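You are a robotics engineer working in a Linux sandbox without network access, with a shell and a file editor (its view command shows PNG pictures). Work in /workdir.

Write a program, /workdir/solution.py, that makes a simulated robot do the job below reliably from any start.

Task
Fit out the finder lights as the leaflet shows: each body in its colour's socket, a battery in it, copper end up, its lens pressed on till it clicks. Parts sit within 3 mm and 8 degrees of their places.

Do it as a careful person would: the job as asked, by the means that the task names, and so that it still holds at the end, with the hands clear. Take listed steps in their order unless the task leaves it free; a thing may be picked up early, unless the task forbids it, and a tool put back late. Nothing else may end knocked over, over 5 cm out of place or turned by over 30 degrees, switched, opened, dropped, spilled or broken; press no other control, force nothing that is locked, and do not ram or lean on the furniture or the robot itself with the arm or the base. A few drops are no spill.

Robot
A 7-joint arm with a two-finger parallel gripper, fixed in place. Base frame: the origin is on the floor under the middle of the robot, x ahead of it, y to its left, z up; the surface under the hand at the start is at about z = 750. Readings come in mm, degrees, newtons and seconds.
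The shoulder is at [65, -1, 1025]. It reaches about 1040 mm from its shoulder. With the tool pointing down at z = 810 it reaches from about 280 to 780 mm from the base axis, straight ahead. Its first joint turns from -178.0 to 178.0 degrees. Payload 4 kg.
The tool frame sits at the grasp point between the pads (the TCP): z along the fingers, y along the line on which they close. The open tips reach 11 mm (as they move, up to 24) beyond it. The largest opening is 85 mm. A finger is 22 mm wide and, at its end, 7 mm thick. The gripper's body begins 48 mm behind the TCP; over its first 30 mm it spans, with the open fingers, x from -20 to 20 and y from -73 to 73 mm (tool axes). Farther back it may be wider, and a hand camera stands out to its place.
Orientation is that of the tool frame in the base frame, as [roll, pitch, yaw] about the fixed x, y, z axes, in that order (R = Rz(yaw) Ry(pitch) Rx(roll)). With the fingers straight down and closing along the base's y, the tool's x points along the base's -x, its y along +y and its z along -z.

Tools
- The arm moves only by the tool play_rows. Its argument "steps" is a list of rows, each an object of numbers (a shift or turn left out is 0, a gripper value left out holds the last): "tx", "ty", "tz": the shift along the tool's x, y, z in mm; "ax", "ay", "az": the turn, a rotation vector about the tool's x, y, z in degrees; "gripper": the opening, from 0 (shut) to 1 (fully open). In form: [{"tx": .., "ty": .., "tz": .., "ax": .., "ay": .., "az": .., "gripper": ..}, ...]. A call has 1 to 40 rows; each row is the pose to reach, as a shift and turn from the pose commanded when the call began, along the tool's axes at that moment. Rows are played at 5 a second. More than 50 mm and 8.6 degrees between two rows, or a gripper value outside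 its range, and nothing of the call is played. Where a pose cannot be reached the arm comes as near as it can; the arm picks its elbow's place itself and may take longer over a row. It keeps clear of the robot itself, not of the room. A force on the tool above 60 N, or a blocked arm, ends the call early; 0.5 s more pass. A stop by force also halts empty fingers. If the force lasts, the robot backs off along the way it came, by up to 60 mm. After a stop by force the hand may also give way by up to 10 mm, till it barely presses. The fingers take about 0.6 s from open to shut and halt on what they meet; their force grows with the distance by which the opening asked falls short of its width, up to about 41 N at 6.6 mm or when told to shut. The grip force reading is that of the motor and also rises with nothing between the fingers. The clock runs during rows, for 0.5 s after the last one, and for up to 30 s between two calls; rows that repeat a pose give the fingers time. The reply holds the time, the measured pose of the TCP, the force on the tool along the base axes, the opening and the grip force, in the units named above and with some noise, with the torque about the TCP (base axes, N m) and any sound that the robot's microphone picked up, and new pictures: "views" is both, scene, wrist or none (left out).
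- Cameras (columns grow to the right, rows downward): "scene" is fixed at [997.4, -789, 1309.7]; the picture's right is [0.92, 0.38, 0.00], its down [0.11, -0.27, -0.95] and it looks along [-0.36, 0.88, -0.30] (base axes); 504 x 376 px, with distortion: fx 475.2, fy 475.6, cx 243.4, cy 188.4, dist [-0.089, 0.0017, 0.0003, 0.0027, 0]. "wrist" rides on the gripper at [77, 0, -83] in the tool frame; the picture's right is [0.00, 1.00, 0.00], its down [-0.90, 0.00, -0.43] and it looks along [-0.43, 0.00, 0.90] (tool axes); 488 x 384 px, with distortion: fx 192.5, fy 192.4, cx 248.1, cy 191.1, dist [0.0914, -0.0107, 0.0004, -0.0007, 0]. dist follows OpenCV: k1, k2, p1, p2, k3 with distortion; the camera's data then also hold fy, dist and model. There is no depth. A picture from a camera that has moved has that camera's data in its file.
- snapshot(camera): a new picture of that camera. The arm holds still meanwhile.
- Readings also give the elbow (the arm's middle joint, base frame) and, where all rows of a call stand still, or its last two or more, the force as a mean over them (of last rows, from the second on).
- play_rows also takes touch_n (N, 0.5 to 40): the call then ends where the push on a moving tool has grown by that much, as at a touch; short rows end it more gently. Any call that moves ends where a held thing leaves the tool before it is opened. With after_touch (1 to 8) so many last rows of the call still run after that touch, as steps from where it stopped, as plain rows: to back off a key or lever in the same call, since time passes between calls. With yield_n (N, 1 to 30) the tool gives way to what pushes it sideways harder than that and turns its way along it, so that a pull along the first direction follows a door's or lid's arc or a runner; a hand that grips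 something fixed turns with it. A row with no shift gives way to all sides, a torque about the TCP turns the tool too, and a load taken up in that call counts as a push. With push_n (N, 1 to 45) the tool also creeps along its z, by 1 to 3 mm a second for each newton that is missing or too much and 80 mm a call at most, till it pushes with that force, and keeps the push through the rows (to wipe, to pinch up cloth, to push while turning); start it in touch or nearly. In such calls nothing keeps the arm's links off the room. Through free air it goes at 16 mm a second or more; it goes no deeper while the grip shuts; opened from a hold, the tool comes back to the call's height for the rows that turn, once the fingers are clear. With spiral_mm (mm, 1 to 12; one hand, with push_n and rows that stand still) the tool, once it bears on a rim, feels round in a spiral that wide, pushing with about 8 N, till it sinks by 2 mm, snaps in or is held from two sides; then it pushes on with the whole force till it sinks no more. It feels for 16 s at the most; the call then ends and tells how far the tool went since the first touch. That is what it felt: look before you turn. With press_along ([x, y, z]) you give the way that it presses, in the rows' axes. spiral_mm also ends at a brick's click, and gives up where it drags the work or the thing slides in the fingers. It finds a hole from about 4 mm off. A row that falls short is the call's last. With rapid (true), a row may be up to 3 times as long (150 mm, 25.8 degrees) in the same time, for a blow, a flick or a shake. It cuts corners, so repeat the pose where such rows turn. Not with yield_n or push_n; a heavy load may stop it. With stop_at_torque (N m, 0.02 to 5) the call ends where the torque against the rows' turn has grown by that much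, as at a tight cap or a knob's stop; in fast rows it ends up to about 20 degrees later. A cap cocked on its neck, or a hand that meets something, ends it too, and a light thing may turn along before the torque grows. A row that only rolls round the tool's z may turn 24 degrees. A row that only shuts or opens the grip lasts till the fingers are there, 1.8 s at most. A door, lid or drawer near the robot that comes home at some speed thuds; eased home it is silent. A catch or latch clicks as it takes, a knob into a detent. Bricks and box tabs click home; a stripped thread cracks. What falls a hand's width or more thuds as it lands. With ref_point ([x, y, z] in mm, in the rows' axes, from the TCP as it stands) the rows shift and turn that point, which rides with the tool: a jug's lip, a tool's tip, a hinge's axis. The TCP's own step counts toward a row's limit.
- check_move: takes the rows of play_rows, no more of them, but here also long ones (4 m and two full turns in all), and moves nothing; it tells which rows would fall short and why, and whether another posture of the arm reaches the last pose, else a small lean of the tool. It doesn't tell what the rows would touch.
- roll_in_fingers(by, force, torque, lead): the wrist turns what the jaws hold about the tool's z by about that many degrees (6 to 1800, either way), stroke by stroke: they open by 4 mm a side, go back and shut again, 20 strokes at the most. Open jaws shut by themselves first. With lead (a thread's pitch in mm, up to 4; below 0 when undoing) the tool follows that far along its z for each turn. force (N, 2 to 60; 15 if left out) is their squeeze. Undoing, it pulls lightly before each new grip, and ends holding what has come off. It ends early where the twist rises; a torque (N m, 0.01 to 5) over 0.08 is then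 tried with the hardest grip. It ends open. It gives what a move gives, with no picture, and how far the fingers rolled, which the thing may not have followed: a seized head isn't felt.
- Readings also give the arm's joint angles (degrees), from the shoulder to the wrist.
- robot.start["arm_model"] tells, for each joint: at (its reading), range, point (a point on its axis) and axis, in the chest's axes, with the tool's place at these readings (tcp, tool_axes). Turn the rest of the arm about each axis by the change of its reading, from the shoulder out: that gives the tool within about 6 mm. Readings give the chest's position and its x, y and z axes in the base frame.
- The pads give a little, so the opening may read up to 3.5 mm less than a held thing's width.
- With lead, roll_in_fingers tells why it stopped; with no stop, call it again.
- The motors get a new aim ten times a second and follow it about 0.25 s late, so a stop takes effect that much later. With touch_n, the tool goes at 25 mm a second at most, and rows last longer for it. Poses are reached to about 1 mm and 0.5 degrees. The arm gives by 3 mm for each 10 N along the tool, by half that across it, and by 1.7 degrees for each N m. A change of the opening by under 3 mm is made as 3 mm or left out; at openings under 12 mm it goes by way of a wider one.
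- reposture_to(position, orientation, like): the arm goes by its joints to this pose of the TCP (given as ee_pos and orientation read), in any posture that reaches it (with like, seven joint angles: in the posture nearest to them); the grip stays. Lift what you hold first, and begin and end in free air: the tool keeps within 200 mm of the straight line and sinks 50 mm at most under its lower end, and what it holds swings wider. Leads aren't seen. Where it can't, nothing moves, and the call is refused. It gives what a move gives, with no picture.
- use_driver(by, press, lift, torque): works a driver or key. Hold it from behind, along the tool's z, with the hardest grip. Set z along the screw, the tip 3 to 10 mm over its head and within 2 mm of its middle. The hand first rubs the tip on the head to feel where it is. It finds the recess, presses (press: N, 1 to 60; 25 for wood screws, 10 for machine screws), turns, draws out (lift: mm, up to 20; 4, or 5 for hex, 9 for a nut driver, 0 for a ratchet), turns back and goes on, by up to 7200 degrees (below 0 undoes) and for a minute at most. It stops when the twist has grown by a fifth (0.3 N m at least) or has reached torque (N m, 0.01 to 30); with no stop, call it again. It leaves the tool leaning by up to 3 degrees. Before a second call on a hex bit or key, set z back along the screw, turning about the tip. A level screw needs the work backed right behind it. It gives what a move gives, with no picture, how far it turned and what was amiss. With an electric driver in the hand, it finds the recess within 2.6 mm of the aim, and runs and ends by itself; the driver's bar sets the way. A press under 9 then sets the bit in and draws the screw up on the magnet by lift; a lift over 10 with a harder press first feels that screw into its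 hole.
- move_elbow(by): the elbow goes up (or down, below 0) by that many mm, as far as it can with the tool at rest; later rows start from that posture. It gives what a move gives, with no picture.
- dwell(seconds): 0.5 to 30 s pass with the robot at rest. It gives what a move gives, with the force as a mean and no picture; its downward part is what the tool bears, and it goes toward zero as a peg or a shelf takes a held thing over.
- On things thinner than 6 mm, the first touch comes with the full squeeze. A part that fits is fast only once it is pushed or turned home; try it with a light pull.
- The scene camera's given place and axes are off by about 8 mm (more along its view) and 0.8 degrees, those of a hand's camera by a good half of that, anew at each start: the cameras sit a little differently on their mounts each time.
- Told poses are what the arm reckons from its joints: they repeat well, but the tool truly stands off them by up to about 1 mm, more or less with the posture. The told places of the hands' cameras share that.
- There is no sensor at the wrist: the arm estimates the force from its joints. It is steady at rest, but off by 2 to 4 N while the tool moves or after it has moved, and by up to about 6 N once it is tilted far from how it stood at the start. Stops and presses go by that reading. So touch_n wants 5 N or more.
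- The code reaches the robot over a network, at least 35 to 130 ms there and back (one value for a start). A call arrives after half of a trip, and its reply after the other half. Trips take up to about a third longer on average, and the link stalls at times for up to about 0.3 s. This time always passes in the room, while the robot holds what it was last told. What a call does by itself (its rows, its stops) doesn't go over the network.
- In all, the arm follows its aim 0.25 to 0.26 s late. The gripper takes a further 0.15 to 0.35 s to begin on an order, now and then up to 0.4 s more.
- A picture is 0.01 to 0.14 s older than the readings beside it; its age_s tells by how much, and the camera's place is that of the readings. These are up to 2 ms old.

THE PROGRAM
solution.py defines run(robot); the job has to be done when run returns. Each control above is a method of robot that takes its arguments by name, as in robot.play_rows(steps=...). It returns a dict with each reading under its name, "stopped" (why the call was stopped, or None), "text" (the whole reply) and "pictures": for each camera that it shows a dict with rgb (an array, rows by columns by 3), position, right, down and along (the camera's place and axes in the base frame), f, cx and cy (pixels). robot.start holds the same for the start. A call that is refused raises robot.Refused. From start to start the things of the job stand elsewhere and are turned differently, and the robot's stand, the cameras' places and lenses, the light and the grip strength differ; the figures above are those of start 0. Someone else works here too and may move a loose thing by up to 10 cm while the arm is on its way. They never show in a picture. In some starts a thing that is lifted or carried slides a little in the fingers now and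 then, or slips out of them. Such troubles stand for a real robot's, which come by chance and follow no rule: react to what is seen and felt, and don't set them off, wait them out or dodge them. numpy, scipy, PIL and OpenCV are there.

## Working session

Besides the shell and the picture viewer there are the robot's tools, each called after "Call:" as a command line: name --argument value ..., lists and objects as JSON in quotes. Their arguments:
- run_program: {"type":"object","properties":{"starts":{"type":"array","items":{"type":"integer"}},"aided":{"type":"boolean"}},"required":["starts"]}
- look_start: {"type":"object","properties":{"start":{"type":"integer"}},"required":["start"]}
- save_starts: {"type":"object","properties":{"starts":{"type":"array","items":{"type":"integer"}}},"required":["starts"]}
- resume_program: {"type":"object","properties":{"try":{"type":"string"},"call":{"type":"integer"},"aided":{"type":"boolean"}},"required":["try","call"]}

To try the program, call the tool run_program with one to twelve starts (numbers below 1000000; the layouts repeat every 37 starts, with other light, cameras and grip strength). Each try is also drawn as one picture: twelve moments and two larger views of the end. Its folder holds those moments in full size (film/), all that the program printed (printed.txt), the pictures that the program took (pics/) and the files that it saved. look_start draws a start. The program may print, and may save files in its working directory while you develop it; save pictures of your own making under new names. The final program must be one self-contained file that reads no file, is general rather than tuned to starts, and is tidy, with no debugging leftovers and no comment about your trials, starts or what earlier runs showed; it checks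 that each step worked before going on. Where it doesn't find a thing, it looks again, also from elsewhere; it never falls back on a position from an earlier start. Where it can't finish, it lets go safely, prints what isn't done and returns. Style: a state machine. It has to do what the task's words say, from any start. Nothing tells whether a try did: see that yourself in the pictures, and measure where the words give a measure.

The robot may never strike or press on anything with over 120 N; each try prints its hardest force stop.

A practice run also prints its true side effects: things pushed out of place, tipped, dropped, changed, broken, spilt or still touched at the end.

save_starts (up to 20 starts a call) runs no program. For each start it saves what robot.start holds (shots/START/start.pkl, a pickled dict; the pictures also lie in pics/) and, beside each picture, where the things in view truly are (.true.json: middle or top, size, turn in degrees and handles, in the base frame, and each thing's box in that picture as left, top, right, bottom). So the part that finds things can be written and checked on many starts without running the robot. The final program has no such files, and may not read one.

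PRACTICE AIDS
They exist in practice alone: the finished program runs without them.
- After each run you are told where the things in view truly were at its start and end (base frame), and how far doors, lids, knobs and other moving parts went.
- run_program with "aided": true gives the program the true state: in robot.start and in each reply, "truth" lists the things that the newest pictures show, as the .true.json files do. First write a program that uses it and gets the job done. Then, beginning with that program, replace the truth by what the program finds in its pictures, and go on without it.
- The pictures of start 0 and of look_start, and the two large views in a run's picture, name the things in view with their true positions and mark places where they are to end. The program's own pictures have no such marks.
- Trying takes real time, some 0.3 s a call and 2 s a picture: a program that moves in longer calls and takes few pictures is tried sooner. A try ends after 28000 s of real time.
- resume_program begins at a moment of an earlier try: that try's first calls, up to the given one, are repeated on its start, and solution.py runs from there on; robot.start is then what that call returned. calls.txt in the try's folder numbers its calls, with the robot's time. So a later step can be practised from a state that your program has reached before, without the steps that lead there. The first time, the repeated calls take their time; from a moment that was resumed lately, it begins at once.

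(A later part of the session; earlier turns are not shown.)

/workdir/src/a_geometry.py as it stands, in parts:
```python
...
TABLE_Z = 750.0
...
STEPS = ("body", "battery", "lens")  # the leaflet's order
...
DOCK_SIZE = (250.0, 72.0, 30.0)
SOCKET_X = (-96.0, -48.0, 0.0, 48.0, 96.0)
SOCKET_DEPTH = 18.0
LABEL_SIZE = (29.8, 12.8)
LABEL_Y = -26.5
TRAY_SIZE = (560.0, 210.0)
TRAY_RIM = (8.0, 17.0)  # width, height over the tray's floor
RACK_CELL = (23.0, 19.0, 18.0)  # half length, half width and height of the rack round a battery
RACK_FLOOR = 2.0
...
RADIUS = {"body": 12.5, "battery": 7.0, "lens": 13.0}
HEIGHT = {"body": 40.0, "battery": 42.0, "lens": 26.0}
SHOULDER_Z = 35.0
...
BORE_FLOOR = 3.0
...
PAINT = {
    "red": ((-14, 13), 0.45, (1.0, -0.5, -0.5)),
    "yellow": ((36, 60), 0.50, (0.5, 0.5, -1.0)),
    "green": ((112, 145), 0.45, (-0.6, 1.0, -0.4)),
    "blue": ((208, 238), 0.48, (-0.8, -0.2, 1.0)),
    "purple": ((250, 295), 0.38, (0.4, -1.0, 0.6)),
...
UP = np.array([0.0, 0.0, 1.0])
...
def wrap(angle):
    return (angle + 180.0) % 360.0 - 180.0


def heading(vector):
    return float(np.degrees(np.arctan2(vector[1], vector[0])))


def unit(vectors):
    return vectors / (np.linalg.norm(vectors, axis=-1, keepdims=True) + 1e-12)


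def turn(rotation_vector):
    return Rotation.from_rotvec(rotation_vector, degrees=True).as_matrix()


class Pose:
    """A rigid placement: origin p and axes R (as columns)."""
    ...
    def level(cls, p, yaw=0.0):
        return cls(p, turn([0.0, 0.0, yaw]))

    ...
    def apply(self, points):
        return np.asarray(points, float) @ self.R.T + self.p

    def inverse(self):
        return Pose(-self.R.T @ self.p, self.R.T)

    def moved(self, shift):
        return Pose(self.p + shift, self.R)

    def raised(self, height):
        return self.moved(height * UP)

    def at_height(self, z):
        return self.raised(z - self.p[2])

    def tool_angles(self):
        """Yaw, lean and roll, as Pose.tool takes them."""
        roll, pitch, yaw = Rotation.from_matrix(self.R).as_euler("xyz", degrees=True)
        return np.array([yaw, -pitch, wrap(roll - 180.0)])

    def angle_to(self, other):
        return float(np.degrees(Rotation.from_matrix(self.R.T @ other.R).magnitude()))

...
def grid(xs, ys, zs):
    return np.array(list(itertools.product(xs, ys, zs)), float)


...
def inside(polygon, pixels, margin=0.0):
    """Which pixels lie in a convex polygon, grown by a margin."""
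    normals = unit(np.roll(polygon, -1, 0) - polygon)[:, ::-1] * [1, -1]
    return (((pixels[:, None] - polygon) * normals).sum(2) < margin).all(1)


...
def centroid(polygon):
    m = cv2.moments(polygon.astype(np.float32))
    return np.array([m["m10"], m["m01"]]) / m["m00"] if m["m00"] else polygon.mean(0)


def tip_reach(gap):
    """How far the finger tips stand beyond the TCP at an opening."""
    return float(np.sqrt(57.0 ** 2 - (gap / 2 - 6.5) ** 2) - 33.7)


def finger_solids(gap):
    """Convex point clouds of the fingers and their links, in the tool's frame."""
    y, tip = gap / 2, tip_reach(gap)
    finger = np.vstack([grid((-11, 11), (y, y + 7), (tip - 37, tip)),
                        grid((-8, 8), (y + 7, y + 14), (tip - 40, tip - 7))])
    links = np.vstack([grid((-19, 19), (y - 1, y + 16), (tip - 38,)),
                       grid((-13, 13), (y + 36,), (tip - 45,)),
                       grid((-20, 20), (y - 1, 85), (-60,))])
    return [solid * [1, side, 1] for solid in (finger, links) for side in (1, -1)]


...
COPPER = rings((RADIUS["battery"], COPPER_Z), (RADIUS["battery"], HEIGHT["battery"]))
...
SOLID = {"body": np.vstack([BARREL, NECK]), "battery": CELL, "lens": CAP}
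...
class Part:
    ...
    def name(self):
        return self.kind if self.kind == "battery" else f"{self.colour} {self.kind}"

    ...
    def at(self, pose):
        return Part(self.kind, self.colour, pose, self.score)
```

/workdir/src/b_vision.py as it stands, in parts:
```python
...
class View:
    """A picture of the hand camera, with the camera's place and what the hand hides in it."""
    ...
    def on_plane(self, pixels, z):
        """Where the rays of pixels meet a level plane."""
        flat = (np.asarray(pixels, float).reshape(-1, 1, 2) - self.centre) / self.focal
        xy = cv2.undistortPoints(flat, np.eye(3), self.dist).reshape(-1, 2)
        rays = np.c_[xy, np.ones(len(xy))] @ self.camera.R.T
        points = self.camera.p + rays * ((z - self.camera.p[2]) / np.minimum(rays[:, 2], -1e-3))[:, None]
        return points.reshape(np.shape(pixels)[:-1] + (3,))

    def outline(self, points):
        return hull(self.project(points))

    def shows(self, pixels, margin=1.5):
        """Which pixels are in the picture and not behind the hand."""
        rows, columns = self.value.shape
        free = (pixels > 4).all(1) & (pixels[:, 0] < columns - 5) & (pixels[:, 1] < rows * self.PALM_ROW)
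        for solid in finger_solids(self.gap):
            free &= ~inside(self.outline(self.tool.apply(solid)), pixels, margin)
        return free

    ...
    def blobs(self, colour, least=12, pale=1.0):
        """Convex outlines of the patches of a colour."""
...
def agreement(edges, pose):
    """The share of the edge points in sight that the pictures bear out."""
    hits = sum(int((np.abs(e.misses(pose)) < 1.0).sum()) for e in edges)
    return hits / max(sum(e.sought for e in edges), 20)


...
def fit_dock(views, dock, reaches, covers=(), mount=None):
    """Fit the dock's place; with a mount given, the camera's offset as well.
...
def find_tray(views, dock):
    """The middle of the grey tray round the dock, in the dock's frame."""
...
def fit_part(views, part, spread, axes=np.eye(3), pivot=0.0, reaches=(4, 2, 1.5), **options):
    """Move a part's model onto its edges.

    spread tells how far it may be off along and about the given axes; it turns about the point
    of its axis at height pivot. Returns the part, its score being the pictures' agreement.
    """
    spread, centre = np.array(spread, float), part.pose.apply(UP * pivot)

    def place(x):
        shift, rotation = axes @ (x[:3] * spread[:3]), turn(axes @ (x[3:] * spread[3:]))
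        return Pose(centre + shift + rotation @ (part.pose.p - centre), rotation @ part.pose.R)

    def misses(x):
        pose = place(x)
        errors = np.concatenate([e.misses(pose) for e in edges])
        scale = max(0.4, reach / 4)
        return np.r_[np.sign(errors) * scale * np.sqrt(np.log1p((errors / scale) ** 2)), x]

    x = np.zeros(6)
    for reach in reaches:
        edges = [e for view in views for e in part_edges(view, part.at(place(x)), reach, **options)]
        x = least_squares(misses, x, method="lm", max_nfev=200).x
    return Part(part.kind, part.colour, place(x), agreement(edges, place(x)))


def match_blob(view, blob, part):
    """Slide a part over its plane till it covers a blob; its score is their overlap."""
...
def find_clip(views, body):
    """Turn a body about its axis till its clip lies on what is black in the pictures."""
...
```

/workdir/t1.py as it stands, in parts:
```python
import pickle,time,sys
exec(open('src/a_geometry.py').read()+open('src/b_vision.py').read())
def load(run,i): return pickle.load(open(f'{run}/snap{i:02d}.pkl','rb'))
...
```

View /workdir/v/a.png

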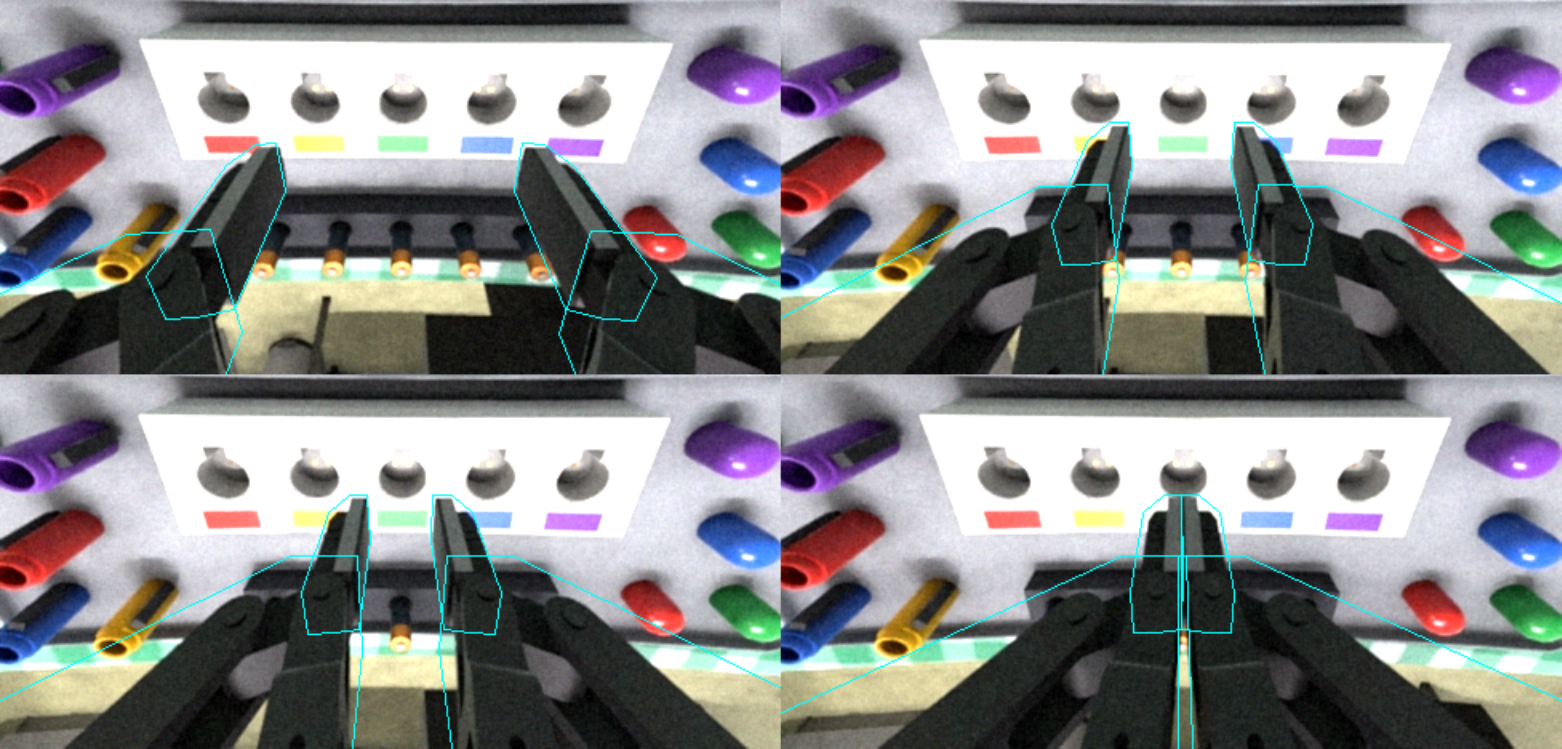

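```bash
cd /workdir; df -h . | tail -1; python3 - <<'E'
s=open('src/a_geometry.py').read()
s=s.replace('''    links = np.vstack([grid((-19, 19), (y - 1, y + 16), (tip - 38,)),
                       grid((-13, 13), (y + 36,), (tip - 45,)),
                       grid((-20, 20), (y - 1, 85), (-60,))])''','''    links = np.vstack([grid((-18, 18), (y + 1, y + 14), (tip - 42,)),
                       grid((-13, 13), (y + 36,), (tip - 48,)),
                       grid((-20, 20), (y, 66), (-60,))])''')
open('src/a_geometry.py','w').write(s)
s=open('src/b_vision.py').read()
s=s.replace('''    spread, centre = np.array(spread, float), part.pose.apply(UP * pivot)
''','''    spread, centre = np.array(spread, float), part.pose.apply(UP * pivot)
''')
s=s.replace('''        shift, rotation = axes @ (x[:3] * spread[:3]), turn(axes @ (x[3:] * spread[3:]))
        return Pose(centre + shift + rotation @ (part.pose.p - centre), rotation @ part.pose.R)
''','''        shift, rotation = axes @ (x[:3] * spread[:3]), turn(axes[:, :2] @ (x[3:5] * spread[3:5]))
        return Pose(centre + shift + rotation @ (part.pose.p - centre),
                    rotation @ part.pose.R @ turn(UP * x[5] * spread[5] * (part.kind == "body")))
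''')
s=s.replace('''    spread tells how far it may be off along and about the given axes; it turns about the point
    of its axis at height pivot. Returns the part, its score being the pictures' agreement.''','''    spread tells how far it may be off along the three axes, about the first two (through the
    point at height pivot) and about its own. Returns it with the pictures' agreement as score.''')
open('src/b_vision.py','w').write(s)
E
cat > src/c_arm.py <<'E'
# ---------------------------------------------------------------------------- the arm

class Stopped(Exception):
    """A move ended before its goal."""


class Arm:
    """Moves in the base frame, on top of the robot's relative rows."""

    ROWS_PER_CALL = 20
    WRIST_TURN = 150.0  # how far the camera may be turned from facing the robot

    def __init__(self, robot):
        self.robot = robot
        self.reply = robot.start
        self.aim = self.pose
        model = robot.start["arm_model"]
        joints = np.array(model["point"], float)
        self.shoulder = np.array(robot.start["chest position"]) + [joints[0, 0], joints[0, 1], joints[1, 2]]
        self.span = 0.985 * (np.linalg.norm(joints[3] - joints[1]) + np.linalg.norm(joints[5] - joints[3]))
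        self.hand_length = float(np.linalg.norm(model["tcp"] - joints[5]))

    @property
    def pose(self):
        return Pose(self.reply["ee_pos"], Rotation.from_euler("xyz", self.reply["orientation"], degrees=True).as_matrix())

    @property
    def gap(self):
        return self.reply["finger_gap"]

    def bearing(self, point):
        return heading(point - self.shoulder)

    def wrist(self, pose):
        return pose.apply(-self.hand_length * UP)

    def wrist_turn(self, pose):
        return wrap(pose.yaw - self.bearing(self.wrist(pose)))

    def reaches(self, *poses):
        return all(0.42 * self.span < np.linalg.norm(self.wrist(pose) - self.shoulder) < self.span
                   and abs(self.wrist_turn(pose)) < self.WRIST_TURN for pose in poses)

    def line(self, start, goal, step, ease=True):
        """Poses from start to goal; the hand turns the way that keeps the last joint in range."""
        a, b = start.tool_angles(), goal.tool_angles()
        last_joint = self.reply["joint angles"][6]
        wound = self.wrist_turn(start)
        if abs(wound) > self.WRIST_TURN:
            wound = last_joint + wrap(wound - last_joint)
        swing = wrap(self.bearing(self.wrist(goal)) - self.bearing(self.wrist(start)))
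        change = np.r_[self.wrist_turn(goal) - wound + swing, b[1:] - a[1:]]
        count = max(np.linalg.norm(goal.p - start.p) / step, np.linalg.norm(change) / 7.5)
        speeds = np.ones(max(int(np.ceil(count)), 1))
        if ease and count > 1:
            speeds = np.r_[0.4, speeds, 0.4]
        return [Pose.tool(start.p + share * (goal.p - start.p), *(a + share * change))
                for share in np.cumsum(speeds) / speeds.sum()]

    def play(self, poses, gap=None, **options):
        """Play one call's rows, and keep track of the pose that the robot now aims for."""
        start, back, rows = self.aim, self.aim.inverse(), []
        for pose in poses:
            relative = back @ pose
            values = np.r_[relative.p, Rotation.from_matrix(relative.R).as_rotvec(degrees=True)]
            rows.append(dict(zip(("tx", "ty", "tz", "ax", "ay", "az"), values.round(4).tolist())))
            if gap is not None:
                rows[-1]["gripper"] = min(gap / 85.0, 1.0)
        self.reply = self.robot.play_rows(steps=rows, **options)
        self.aim = poses[-1]
        if self.reply["stopped"]:
            way = unit(self.aim.p - start.p)
            self.aim = Pose(start.p + way * (way @ (self.pose.p - start.p)), self.aim.R)
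            if np.linalg.norm(self.aim.p - self.pose.p) > 4 or self.aim.angle_to(self.pose) > 2:
                self.aim = self.pose
        return self.reply["stopped"]

    def follow(self, goals, gap=None, step=42.0):
        """Go through free air by way of some poses."""
        poses = []
        for goal in goals:
            poses += self.line(poses[-1] if poses else self.aim, goal, step)
        poses.append(poses[-1])
        for chunk in np.array_split(np.arange(len(poses)), -(-len(poses) // self.ROWS_PER_CALL)):
            why = self.play([poses[i] for i in chunk], gap)
            if why:
                raise Stopped(why)
            miss = np.linalg.norm(self.pose.p - self.aim.p)
            if miss > 15 or self.pose.angle_to(self.aim) > 5:
                self.aim = self.pose
                raise Stopped("the arm fell short of its goal")
        gain = 1.0 if miss > 2 else 0.2
        error = Rotation.from_matrix(self.pose.R @ self.aim.R.T).as_rotvec(degrees=True)
        self.aim = Pose(self.aim.p + gain * (self.pose.p - self.aim.p), turn(gain * error) @ self.aim.R)

    def travel(self, goal, clear_z, gap=None, step=42.0):
        """Go to a pose, keeping the TCP at least at clear_z while it moves sideways."""
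        stops = [self.aim.at_height(clear_z)] if self.aim.p[2] < clear_z - 1 else []
        if goal.p[2] < clear_z - 1:
            stops.append(goal.at_height(clear_z))
        self.follow(stops + [goal], gap, step)

    def feel(self, goal, force, step):
        """Go straight on till the goal or a touch. Returns whether the call ended early."""
        step = max(step, np.linalg.norm(goal.p - self.aim.p) / 38)
        return bool(self.play(self.line(self.aim, goal, step, ease=False) + [goal], touch_n=force))

    def grip(self, gap):
        self.play([self.aim], gap)

    def heard_click(self):
        return "click" in self.reply["text"].lower()


E
cat > src/d_job.py <<'E'
# ---------------------------------------------------------------------------- the job

class State(enum.Enum):
    FIND_DOCK = enum.auto()
    CALIBRATE = enum.auto()
    SURVEY = enum.auto()
    CHOOSE = enum.auto()
    APPROACH = enum.auto()
    GRASP = enum.auto()
    ALIGN = enum.auto()
    INSERT = enum.auto()
    VERIFY = enum.auto()
    INSPECT = enum.auto()
    FINISH = enum.auto()


class GiveUp(Exception):
    """The job cannot go on."""


@dataclass(eq=False)
class Socket:
    colour: str
    x: float
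    filled: int = 0  # how many of the leaflet's steps are done in it
    body: Pose = None  # where its body stands, in the dock's frame


TIP_HEIGHT = {"body": 21.5, "battery": 31.0, "lens": 3.5}  # of the finger tips over a held part's foot
SEAT_Z = {"body": 0.0, "battery": BORE_FLOOR, "lens": SHOULDER_Z}  # of a fitted part's foot over the body's
STAND_OFF = 40.0


def grasp_in_part(kind, yaw, lean):
    """The tool's pose in the frame of a part that it holds."""
    tool = Pose.tool((0, 0, 0), yaw, lean)
    tip = tip_reach(2 * RADIUS[kind])
    tool = tool.moved(-tool.apply([0, 0, tip - 7]))
    return tool.raised(TIP_HEIGHT[kind] - tool.apply(grid((-11, 11), (0,), (tip,)))[:, 2].min())


def hand_points(gap):
    """Points on the fingers, the palm and the camera, in the tool's frame."""
    y, tip = gap / 2, tip_reach(gap)
    half = np.vstack([grid((-11, 0, 11), (y, y + 7), (tip, tip - 12, tip - 24, tip - 36)),
                      grid((-8, 8), (y + 13,), (tip - 8, tip - 20, tip - 32)),
                      grid((-19, 0, 19), (y + 2, y + 18, y + 36), (tip - 42, tip - 56)),
                      grid((-20, 0, 20), (0, 22, 44, 66), (-48, -63)),
                      grid((-40, 0, 40), (0, 20, 40), (-78, -100, -125, -150)),
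                      grid((60, 80, 100), (0, 22), (-72, -95))])
    return np.vstack([half, half * [1, -1, 1]])


class Job:
    def __init__(self, robot):
        self.robot = robot
        self.arm = Arm(robot)
        self.mount = np.zeros(6)
        self.camera_in_tool = self.arm.pose.inverse() @ View(robot.start["pictures"]["wrist"], self.arm.pose, self.arm.gap, self.mount).told
        self.dock = None
        self.sockets = []
        self.tray = np.zeros(2)
        self.rack = []
        self.loose = []
        self.socket = None
        self.part = None
        self.in_hand = None
        self.tries = {}

    # ------------------------------------------------------------------ knowledge

    @property
    def floor(self):
        return self.dock.p[2] - DOCK_SIZE[2]

    @property
    def clear_z(self):
        """The height from which on nothing in the kit is in the way."""
        return self.dock.p[2] - SOCKET_DEPTH + SHOULDER_Z + HEIGHT["lens"] + 8

    def seat(self, socket, kind):
        """Where a part belongs."""
        body = socket.body or Pose.level((socket.x, 0, -SOCKET_DEPTH), 90)
        return self.dock @ body @ Pose(UP * SEAT_Z[kind])

    def fitted(self):
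        """The parts that are in the dock."""
        return [Part(kind, "copper" if kind == "battery" else socket.colour, self.seat(socket, kind))
                for socket in self.sockets for kind in STEPS[:socket.filled]]

    def clearance(self, points, but=()):
        """How near points in the base frame come to the kit's things."""
        q = self.dock.inverse().apply(points)
        z = points[:, 2] - self.floor

        def to_box(middle, half, top):
            flat = np.linalg.norm(np.maximum(np.abs(q[:, :2] - middle) - half, 0), axis=1)
            return np.maximum(flat, z - top)

        beyond_rim = (np.abs(q[:, :2] - self.tray) - np.array(TRAY_SIZE) / 2).max(1)
        distances = [np.maximum(np.abs(beyond_rim + TRAY_RIM[0] / 2) - TRAY_RIM[0] / 2, z - TRAY_RIM[1]),
                     to_box(np.zeros(2), np.array(DOCK_SIZE[:2]) / 2, DOCK_SIZE[2])]
        distances += [to_box(cell, RACK_CELL[:2], RACK_CELL[2]) for cell in self.rack]
        for part in self.loose + self.fitted():
            if part not in but:
                local = part.pose.inverse().apply(points)
                radius = RADIUS[part.kind] + 5 * (part.kind == "body") * (local[:, 0] > 0)
                distances.append(np.maximum(np.linalg.norm(local[:, :2], axis=1) - radius,
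                                            np.abs(local[:, 2] - HEIGHT[part.kind] / 2) - HEIGHT[part.kind] / 2))
        return float(np.min(distances))

    def count_try(self, what, limit):
        self.tries[what] = self.tries.get(what, 0) + 1
        if self.tries[what] > limit:
            raise GiveUp(f"too many attempts to {what}")
        return self.tries[what]

    # ------------------------------------------------------------------ looking

    def look(self):
        picture = self.robot.snapshot(camera="wrist")["pictures"]["wrist"]
        return View(picture, self.arm.pose, self.arm.gap, self.mount)

    def look_at(self, point, distance, swing=0.0, lean=10.0):
        """Take a picture with a point above the fingers in it, from as near as the arm reaches."""
        yaw = self.arm.bearing(point) + swing
        tool = Pose.tool((0, 0, 0), yaw, lean)
        camera = tool @ self.camera_in_tool
        tool = tool.moved(point - camera.apply(distance * unit(np.array([0.0, -0.15, 1.0]))))
        tool = tool.at_height(max(tool.p[2], point[2] + 70))
        outward = unit((point - self.arm.shoulder) * [1, 1, 0])
        for shift in sorted(range(-300, 150, 5), key=abs):
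            if self.arm.reaches(tool.moved(shift * outward)):
                self.arm.travel(tool.moved(shift * outward), point[2] + 70, gap=85)
                break
        return self.look()

    def on_label(self, view, blob):
        q = self.dock.inverse().apply(view.on_plane(blob, self.dock.p[2]))
        return (np.abs(q[:, 0]) < DOCK_SIZE[0] / 2).all() and (np.abs(q[:, 1] - LABEL_Y) < LABEL_SIZE[1]).all()

    def on_tray(self, point):
        return (np.abs(self.dock.inverse().apply(point)[:2] - self.tray) < np.array(TRAY_SIZE) / 2).all()

    def find_parts(self, view, colours=tuple(PAINT)):
        """The loose parts that a picture shows whole."""
        found = []
        taken = [view.outline(part.pose.apply(SOLID[part.kind])) for part in self.fitted()]
        for colour in colours:
            for blob in view.blobs(colour, least=25):
                if (view.shows(blob, 0.0).mean() < 0.85 or self.on_label(view, blob)
                        or any(inside(polygon, centroid(blob)[None], 2.0)[0] for polygon in taken)):
                    continue
                if colour == "copper":
                    guesses = [Part("battery", colour, Pose(UP * (self.floor + RACK_FLOOR)))]
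                else:
                    guesses = [Part(kind, colour, Pose(UP * self.floor)) for kind in ("body", "lens")]
                best = None
                for guess in guesses:
                    guess = match_blob(view, blob, guess)
                    if guess.score < 0.6 or not self.on_tray(guess.pose.p):
                        continue
                    part = find_clip([view], guess) if guess.kind == "body" else guess
                    part = fit_part([view], part, (5, 5, 0.2, 0.1, 0.1, 10))
                    part.score *= guess.score
                    if part.score > (best.score if best else 0.42):
                        best = part
                if best:
                    found.append(best)
        return found

    def remember(self, parts):
        for part in parts:
            self.loose = [old for old in self.loose if old.name != part.name
                          or (part.kind == "battery" and np.linalg.norm(old.middle - part.middle) > 12)] + [part]

    # ------------------------------------------------------------------ planning

    def over(self, tool, held):
        """The tool's pose, raised so that a part which it holds clears the kit."""
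        return tool.raised(self.clear_z - (tool @ held).p[2])

    def stand_off(self, tool, held):
        return self.over(tool, held).moved(-STAND_OFF * unit(tool.R[:, 0] * [1, 1, 0]))

    def placing(self, kind, held):
        """The tool's pose that brings a held part to its seat."""
        seat = self.seat(self.socket, kind)
        if kind == "body":
            return seat @ held.inverse()
        return seat @ Pose.level((0, 0, 0), -held.inverse().yaw) @ held.inverse()

    def plan_grasp(self, part):
        """The best grasp that the arm reaches at both ends: its yaw in the base frame, and its lean."""
        if part.kind == "body":
            yaws = [(part.pose.yaw + back + off, abs(off) / 3 + back / 9) for back in (0, 180) for off in range(-20, 21, 10)]
        else:
            yaws = [(self.dock.yaw + 90 + off, abs(off) / 30) for off in range(-180, 180, 15)]
        hand = hand_points(self.opening(part.kind))
        best, least = None, np.inf
        for (yaw, cost), lean in itertools.product(yaws, range(0, 36, 5)):
            grasp = grasp_in_part(part.kind, yaw - part.pose.yaw, lean)
            held, pick = grasp.inverse(), part.pose @ grasp
            place = self.placing(part.kind, held)
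            cost += lean / 2
            if cost < least and self.arm.reaches(pick, self.over(pick, held), place, self.over(place, held)):
                room = self.clearance(pick.apply(hand), but=[part])
                cost += 4 * max(7 - room, 0)
                if room > 0.5 and cost < least:
                    best, least = (yaw, lean), cost
        return best

    @staticmethod
    def opening(kind):
        return 2 * RADIUS[kind] + 14

    # ------------------------------------------------------------------ states

    def find_dock(self):
        z = TABLE_Z + DOCK_SIZE[2] + 4
        first = float(np.clip(self.arm.bearing(self.arm.pose.p), 0, 70))
        for distance, swing in itertools.product((330, 250), (0, -40, 40, -80, 80, -120)):
            point = Pose.level(self.arm.shoulder, first + swing).apply([600, 0, 0])
            found = find_dock(self.look_at(np.r_[point[:2], z], distance), z)
            if found:
                self.dock = found[0]
                self.sockets = [Socket(colour, x) for colour, x in zip(found[1], SOCKET_X)]
                return State.CALIBRATE
        raise GiveUp("the dock was not found")

    def calibrate(self):
        """Work out how the camera sits on the hand, from the dock seen from several sides."""
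        self.count_try("calibrate the camera", 3)
        views, docks = [], []
        for distance, swing, lean in ((200, 0, 32), (215, 65, 8), (190, 0, -5), (215, -65, 8)):
            view = self.look_at(self.dock.p, distance, swing, lean)
            found = find_dock(view, self.dock.p[2])
            dock, _, score = fit_dock([view], found[0] if found else self.dock, (8, 4, 2))
            if score > 0.6:
                views.append(view)
                docks.append(dock)
        if len(views) < 4:
            return State.FIND_DOCK
        edges_dock = Pose.level(np.mean([d.p for d in docks], 0), docks[0].yaw)
        dock, mount, score = fit_dock(views, edges_dock, (12, 8, 4, 2, 1.5), mount=self.mount)
        print("mount", mount.round(2), dock.p.round(2), round(dock.yaw, 2), score)
        if score < 0.85:
            return State.FIND_DOCK
        self.dock, self.mount = dock, mount
        return State.SURVEY

    def survey(self):
        """Look over the whole tray and list the loose parts."""
        self.count_try("find the parts", 12)
        views = [self.look_at(self.dock.apply([x, -40, 0]), 220) for x in (190, 0, -190)]
        if not self.rack:
            self.tray = find_tray(views, self.dock)
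        found = [part for view in views for part in self.find_parts(view)]
        self.loose = []
        self.remember(sorted(found, key=lambda part: part.score))
        if not self.rack:
            self.rack = [self.dock.inverse().apply(p.pose.p)[:2] for p in self.loose if p.kind == "battery"]
        print("tray", self.tray, [(p.name, p.pose.p.round(1).tolist(), round(p.pose.yaw), round(p.score, 2)) for p in self.loose])
        return State.CHOOSE

    def choose(self):
        """Take up the next part in the leaflet's order."""
        self.socket = min(self.sockets, key=lambda socket: socket.filled)
        if self.socket.filled == len(STEPS):
            return State.INSPECT
        kind = STEPS[self.socket.filled]
        fitting = [p for p in self.loose if p.kind == kind and p.colour in (self.socket.colour, "copper")]
        if not fitting:
            return State.SURVEY
        self.part = min(fitting, key=lambda p: np.linalg.norm(p.pose.p - self.seat(self.socket, kind).p))
        return State.APPROACH

    def approach(self):
        """Hover over the part till a picture shows it where the hand expects it."""
        self.count_try(f"pick the {self.part.name} for the {self.socket.colour} light", 10)
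        plan = self.plan_grasp(self.part)
        if plan is None:
            raise GiveUp(f"the {self.part.name} cannot be reached")
        self.grasp_pose = self.part.pose @ grasp_in_part(self.part.kind, plan[0] - self.part.pose.yaw, plan[1])
        hover = self.grasp_pose.raised(HEIGHT[self.part.kind] - TIP_HEIGHT[self.part.kind] + 10)
        self.arm.travel(hover, self.clear_z + 24, gap=self.opening(self.part.kind))
        seen = [p for p in self.find_parts(self.look(), [self.part.colour]) if p.kind == self.part.kind]
        if not seen:
            return State.SURVEY
        part = min(seen, key=lambda p: np.linalg.norm(p.pose.p - self.part.pose.p))
        off = np.linalg.norm(part.pose.p - self.part.pose.p)
        turned = wrap(part.pose.yaw - self.part.pose.yaw) * (part.kind == "body")
        print(part.name, "plan", plan, "seen", part.pose.p.round(1), round(off, 1), round(turned, 1), round(part.score, 2))
        self.loose.remove(self.part)
        self.remember([part])
        self.part = part
        if off > 4 or abs(turned) > 12:
            return State.APPROACH
        self.grasp_pose = part.pose @ grasp_in_part(part.kind, plan[0] + turned - part.pose.yaw, plan[1])
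        return State.GRASP

    def see_in_hand(self, view, spread, **options):
        tool = view.tool
        held = self.part.at(tool @ self.in_hand)
        axes = np.column_stack([np.cross(tool.R[:, 1], held.pose.R[:, 2]), tool.R[:, 1], held.pose.R[:, 2]])
        return fit_part([view], held, spread, axes, TIP_HEIGHT[held.kind] + 7, **options)

    def grasp(self):
        kind = self.part.kind
        self.arm.follow([self.grasp_pose.at_height(self.arm.aim.p[2] - 4)])
        if self.arm.feel(self.grasp_pose, 9, 5):
            print("touch on the way down", self.arm.reply["stopped"])
            self.arm.follow([self.arm.aim.raised(30)])
            return State.APPROACH
        self.arm.grip(0)
        if abs(self.arm.gap - 2 * RADIUS[kind] + 1) > 3:
            print("missed", self.arm.gap)
            self.arm.grip(self.opening(kind))
            self.arm.follow([self.arm.aim.raised(30)])
            return State.APPROACH
        view = self.look()
        self.in_hand = view.tool.inverse() @ self.part.pose
        held = self.see_in_hand(view, (2, 2, 0.3, 0.3, 0.5, 5))
        show("gripped", self, view.tool.inverse() @ held.pose, held.score)
        self.in_hand = view.tool.inverse() @ held.pose
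        self.loose.remove(self.part)
        return State.ALIGN

    def holding(self):
        return self.arm.gap > 2 * RADIUS[self.part.kind] - 4.5

    def align(self):
        """Carry the part to its socket and measure both in one picture."""
        kind = self.part.kind
        self.count_try(f"fit the {self.part.name} of the {self.socket.colour} light", 6)
        goal = self.stand_off(self.placing(kind, self.in_hand), self.in_hand)
        self.arm.travel(goal, min(goal.p[2], self.over(self.arm.aim, self.in_hand).p[2]), step=30)
        view = self.look()
        held = self.see_in_hand(view, (2, 0.5, 2, 0.5, 3, 3), shaft=True)
        show("free", self, view.tool.inverse() @ held.pose, held.score)
        held = self.see_in_hand(view, (1, 0.5, 0.3, 0.5, 0.5, 3), shaft=True)
        show("tight", self, view.tool.inverse() @ held.pose, held.score)
        self.in_hand = view.tool.inverse() @ held.pose
        covers = [part.pose.apply(SOLID[part.kind]) for part in self.fitted() + [held]]
        dock, _, score = fit_dock([view], self.dock, (4, 2, 1.5), covers)
        print("dock", dock.p.round(2), round(dock.yaw, 2), round(score, 2))
        if score < 0.6:
            raise GiveUp("the dock has moved")
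        self.dock = dock
        if kind != "body":
            self.see_body(view, self.socket, [covers[-1]])
        return State.INSERT

    def see_body(self, view, socket, covers=(), spread=(0.4, 0.4, 0.3, 1.5, 1.5, 3)):
        covers = list(covers) + [self.dock.apply(grid((socket.x - 15, socket.x + 15), (LABEL_Y - 6.5, LABEL_Y + 6.5), (0,)))]
        if socket.filled > 1:
            covers.append(self.seat(socket, "battery").apply(COPPER[COPPER[:, 2] > 35]))
        ideal = self.dock @ Pose.level((socket.x, 0, -SOCKET_DEPTH), 90)
        body = fit_part([view], Part("body", socket.colour, ideal), spread, self.dock.R, 9, covers=covers, above=SOCKET_DEPTH + 2)
        rel = ideal.inverse() @ body.pose
        print("  body top", (rel.apply(UP * 40) - UP * 40).round(2), "tilt", round(rel.tilt, 1), "yaw", round(rel.yaw, 1), round(body.score, 2))
        if body.score > 0.5:
            socket.body = self.dock.inverse() @ Pose(body.pose.apply(UP * HEIGHT["body"]) - UP * HEIGHT["body"], ideal.R)
        return body

    def insert(self):
        kind = self.part.kind
        home = self.placing(kind, self.in_hand)
        rim = {"body": SOCKET_DEPTH, "battery": HEIGHT["body"] - BORE_FLOOR, "lens": HEIGHT["body"] - SHOULDER_Z}[kind]
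        self.arm.travel(home.raised(rim + (10 if kind == "lens" else 4)), self.arm.aim.p[2], step=20)
        view = self.look()
        held = self.see_in_hand(view, (1, 0.5, 0.3, 0.5, 0.5, 3), shaft=True)
        show("above", self, view.tool.inverse() @ held.pose, held.score)
        end = {"body": -2, "battery": rim - TIP_HEIGHT["battery"] + 2, "lens": -2}[kind]
        touched = self.arm.feel(home.raised(end), 8, 2)
        left = self.arm.pose.p[2] - home.p[2]
        print("  touched", touched, "left", round(left, 1), "side", (self.arm.pose.p - home.p)[:2].round(1), self.arm.reply["wrist_force"])
        if kind == "lens":
            self.look()
            self.arm.feel(home.raised(-12), 32, 1)
            left = self.arm.pose.p[2] - home.p[2]
            print("  pressed", round(left, 1), self.arm.reply["wrist_force"], self.arm.heard_click())
        if left > max(end, 0) + 3:
            return State.ALIGN
        self.arm.grip(2 * RADIUS[kind] + 9)
        self.socket.filled += 1
        return State.VERIFY

    def verify(self):
        kind = self.part.kind
        self.in_hand = None
        z = self.clear_z + 24
        self.arm.travel(self.arm.aim.at_height(z).moved(-20 * unit(self.arm.aim.R[:, 0] * [1, 1, 0])), z)
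        view = self.look()
        if kind == "body":
            self.see_body(view, self.socket, spread=(0.4, 0.4, 3, 1.5, 1.5, 3))
        else:
            seat = self.seat(self.socket, kind)
            part = fit_part([view], self.part.at(seat), (0.5, 0.5, 3, 1, 1, 0), above=36 if kind == "battery" else 1)
            print("  verify", (part.pose.p - seat.p).round(2), round(part.score, 2))
        return State.CHOOSE

    def inspect(self):
        self.look_at(self.dock.p, 200, 0, -25)
        self.look_at(self.dock.p, 200, 0, 25)
        return State.FINISH

    def run(self):
        state = State.FIND_DOCK
        try:
            while state is not State.FINISH:
                state = getattr(self, state.name.lower())()
        except (GiveUp, Stopped) as problem:
            print("not done:", problem)
            self.look()
            self.arm.follow([self.arm.aim.raised(30)])
            self.look_at(self.dock.p, 220)


def show(tag, job, new, score):
    rel = job.in_hand.inverse() @ new
    t = job.in_hand.R @ (rel.apply(UP * 30) - UP * 30)
    foot = new.p - job.in_hand.p
    print(" ", tag, "foot", new.p.round(2), "d", foot.round(2), "dtop", t.round(2), "rot", Rotation.from_matrix(new.R @ job.in_hand.R.T).as_rotvec(degrees=True).round(1), round(score, 2), job.arm.gap)


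def run(robot):
    Job(robot).run()
E
cat > src/z_dev.py <<'E'


import pickle as _pickle
np.set_printoptions(suppress=True, linewidth=200)
_KNOWN = ('clock','ee_pos','orientation','wrist_force','torque','finger_gap','finger_force','joint angles','elbow','chest position','chest axes',"joints allow a turn about the tool's z of",'mean force','taken')
class _Logged:
    def __init__(s, robot):
        s.robot = robot; s.start = robot.start; s.Refused = robot.Refused; s.f = open('log.pkl', 'wb'); s.n = 0; s.state = ''
        s.keep('start', {}, robot.start)
    def keep(s, name, kw, r):
        q = dict(r)
        if q.get('pictures'):
            q['pictures'] = {c: {k: v for k, v in p.items() if k != 'rgb'} for c, p in r['pictures'].items()}
        _pickle.dump((s.n, name, kw, q, s.state), s.f); s.f.flush(); s.n += 1
    def __getattr__(s, name):
        def call(**kw):
            r = getattr(s.robot, name)(**kw)
            extra = [l[:150] for l in r['text'].split('\n') if l.split(':')[0] not in _KNOWN and 'as much as was asked' not in l]
            if extra: print(f'    [{s.n} {s.state}]', extra, r.get('ee_pos'), r.get('finger_gap'))
            s.keep(name, kw, r)
            return r
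        return call
def _wrap(name):
    f = getattr(Job, name)
    def g(self):
        self.robot.state = name
        if name in ('approach', 'survey'): print(f'[{self.robot.n}] {name}')
        return f(self)
    setattr(Job, name, g)
for _s in State:
    if hasattr(Job, _s.name.lower()): _wrap(_s.name.lower())
_run = run
def run(robot):
    _run(_Logged(robot))
E
cat > build.sh <<'E'
#!/bin/sh
cd /workdir
cat src/a_geometry.py src/b_vision.py src/c_arm.py src/d_job.py > solution.py
[ "$1" = final ] || cat src/z_dev.py >> solution.py
python3 -c "import ast;ast.parse(open('/workdir/solution.py').read())"
E
chmod +x build.sh; ./build.sh
```

```text
/dev/vda        252G  1.5G   80G   2% /
```

Call:
run_program --starts '[5]' --aided true

```text
start 5: the program ran to its end; ended at 386 s after 265 calls; force stops 0; side effects: none; picture: runs/007_start5/film.png
truly, at the start (base frame, mm): red light body middle [502.0, 459.0, 774.0], turned -55.0 degrees; battery middle [438.0, 338.0, 778.0], turned 0.0 degrees; yellow light body middle [440.0, 426.0, 774.0], turned -140.0 degrees; battery middle [438.0, 294.0, 778.0], turned 0.0 degrees; green light body middle [563.0, 490.0, 774.0], turned -10.0 degrees; battery middle [438.0, 250.0, 778.0], turned 0.0 degrees; blue light body middle [440.0, 487.0, 774.0], turned -110.0 degrees; battery middle [438.0, 206.0, 778.0], turned 0.0 degrees; purple light body middle [563.0, 425.0, 774.0], turned -165.0 degrees; battery middle [438.0, 162.0, 778.0], turned 0.0 degrees; red lens middle [438.0, 72.0, 767.0], turned 0.0 degrees; yellow lens middle [562.0, 12.0, 767.0], turned 0.0 degrees; green lens middle [438.0, 12.0, 767.0], turned 0.0 degrees; blue lens middle [500.0, 42.0, 767.0], turned 0.0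 degrees; purple lens middle [562.0, 72.0, 767.0], turned 0.0 degrees; charging dock middle [552.0, 250.0, 769.0], turned -90.0 degrees
truly, at the end (base frame, mm): red light body middle [556.0, 346.0, 786.0], turned -90.0 degrees; yellow light body middle [555.0, 299.0, 786.0], turned -94.0 degrees; battery middle [553.0, 299.0, 798.0], turned 0.0 degrees; green light body middle [555.0, 251.0, 786.0], turned -95.0 degrees; battery middle [553.0, 251.0, 798.0], turned 2.0 degrees; blue light body middle [556.0, 203.0, 786.0], turned -94.0 degrees; battery middle [554.0, 203.0, 798.0], turned 0.0 degrees; purple light body middle [555.0, 155.0, 786.0], turned -92.0 degrees; battery middle [553.0, 155.0, 798.0], turned 1.0 degrees; red lens middle [553.0, 346.0, 815.0], turned 0.0 degrees; yellow lens middle [562.0, 12.0, 767.0], turned 0.0 degrees; green lens middle [438.0, 12.0, 767.0], turned 0.0 degrees; blue lens middle [500.0, 42.0, 767.0], turned 0.0 degrees; purple lens middle [562.0, 72.0, 767.0], turned 0.0 degrees; charging dock middle [552.0, 250.0, 769.0], turned -90.0 degrees; kit tray middle [500.0, 250.0, 760.0], turned -90.0 degrees
truly, parts that move: pen button slides from 0 (shut) to 5 (open) mm: -0 at the start, -0 to -0 on the way, -0 at the end
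aw -1.2 0.67
  above foot [-0.79  1.22 25.64] d [-0.81  0.11 -0.19] dtop [-0.83  0.1  -0.19] rot [-0.  0.  0.] 0.64 25.5
  touched True left 2.4 side [0.7 0.3] [-0.6, -0.8, 2.0]
    [184 insert] ['heard: snap'] [555.6, 345.6, 826.2] 25.5
  pressed 0.8 [-3.6, -5.9, 19.7] False
  verify [-0.3   0.44  0.7 ] 0.91
[188] approach
[190] survey
tray [  0. -54.] [('green lens', [437.8, 10.8, 752.6], 0, 0.84), ('blue lens', [500.6, 40.7, 752.6], 0, 0.92), ('purple lens', [562.5, 71.2, 752.6], 0, 0.94), ('yellow lens', [562.6, 10.8, 752.6], 0, 0.96)]
[196] approach
[198] survey
tray [  0. -54.] [('green lens', [438.0, 10.6, 752.6], 0, 0.84), ('blue lens', [500.8, 40.4, 752.6], 0, 0.91), ('purple lens', [562.9, 70.7, 752.6], 0, 0.93), ('yellow lens', [563.0, 10.5, 752.6], 0, 0.95)]
[204] approach
[206] survey
tray [  0. -54.] [('green lens', [438.4, 10.8, 752.6], 0, 0.82), ('blue lens', [500.9, 40.6, 752.6], 0, 0.92), ('purple lens', [563.1, 70.9, 752.6], 0, 0.93), ('yellow lens', [563.1, 10.8, 752.6], 0, 0.96)]
[212] approach
[214] survey
tray [  0. -54.] [('green lens', [438.2, 11.0, 752.6], 0, 0.85), ('purple lens', [562.6, 70.9, 752.6], 0, 0.93), ('blue lens', [500.6, 40.7, 752.6], 0, 0.94), ('yellow lens', [562.7, 10.9, 752.6], 0, 0.97)]
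[220] approach
[222] survey
tray [  0. -54.] [('green lens', [438.0, 11.1, 752.6], 0, 0.81), ('blue lens', [500.8, 40.5, 752.6], 0, 0.93), ('purple lens', [562.4, 71.4, 752.6], 0, 0.93), ('yellow lens', [562.9, 10.6, 752.6], 0, 0.96)]
[228] approach
[230] survey
tray [  0. -54.] [('green lens', [437.9, 11.2, 752.6], 0, 0.84), ('purple lens', [562.8, 71.0, 752.6], 0, 0.92), ('blue lens', [500.7, 40.7, 752.6], 0, 0.93), ('yellow lens', [562.9, 10.9, 752.6], 0, 0.96)]
[236] approach
[238] survey
tray [  0. -54.] [('green lens', [438.2, 10.9, 752.6], 0, 0.81), ('purple lens', [562.7, 71.0, 752.6], 0, 0.92), ('blue lens', [500.7, 40.7, 752.6], 0, 0.92), ('yellow lens', [562.8, 10.8, 752.6], 0, 0.96)]
[244] approach
[246] survey
tray [  0. -54.] [('green lens', [438.4, 11.0, 752.6], 0, 0.85), ('blue lens', [500.8, 40.7, 752.6], 0, 0.93), ('purple lens', [562.8, 71.1, 752.6], 0, 0.94), ('yellow lens', [563.0, 11.0, 752.6], 0, 0.95)]
[252] approach
[254] survey
tray [  0. -54.] [('green lens', [438.3, 11.1, 752.6], 0, 0.85), ('blue lens', [500.7, 40.9, 752.6], 0, 0.92), ('purple lens', [562.7, 70.9, 752.6], 0, 0.92), ('yellow lens', [562.8, 11.1, 752.6], 0, 0.96)]
[260] approach
[262] survey
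not done: too many attempts to find the parts
```

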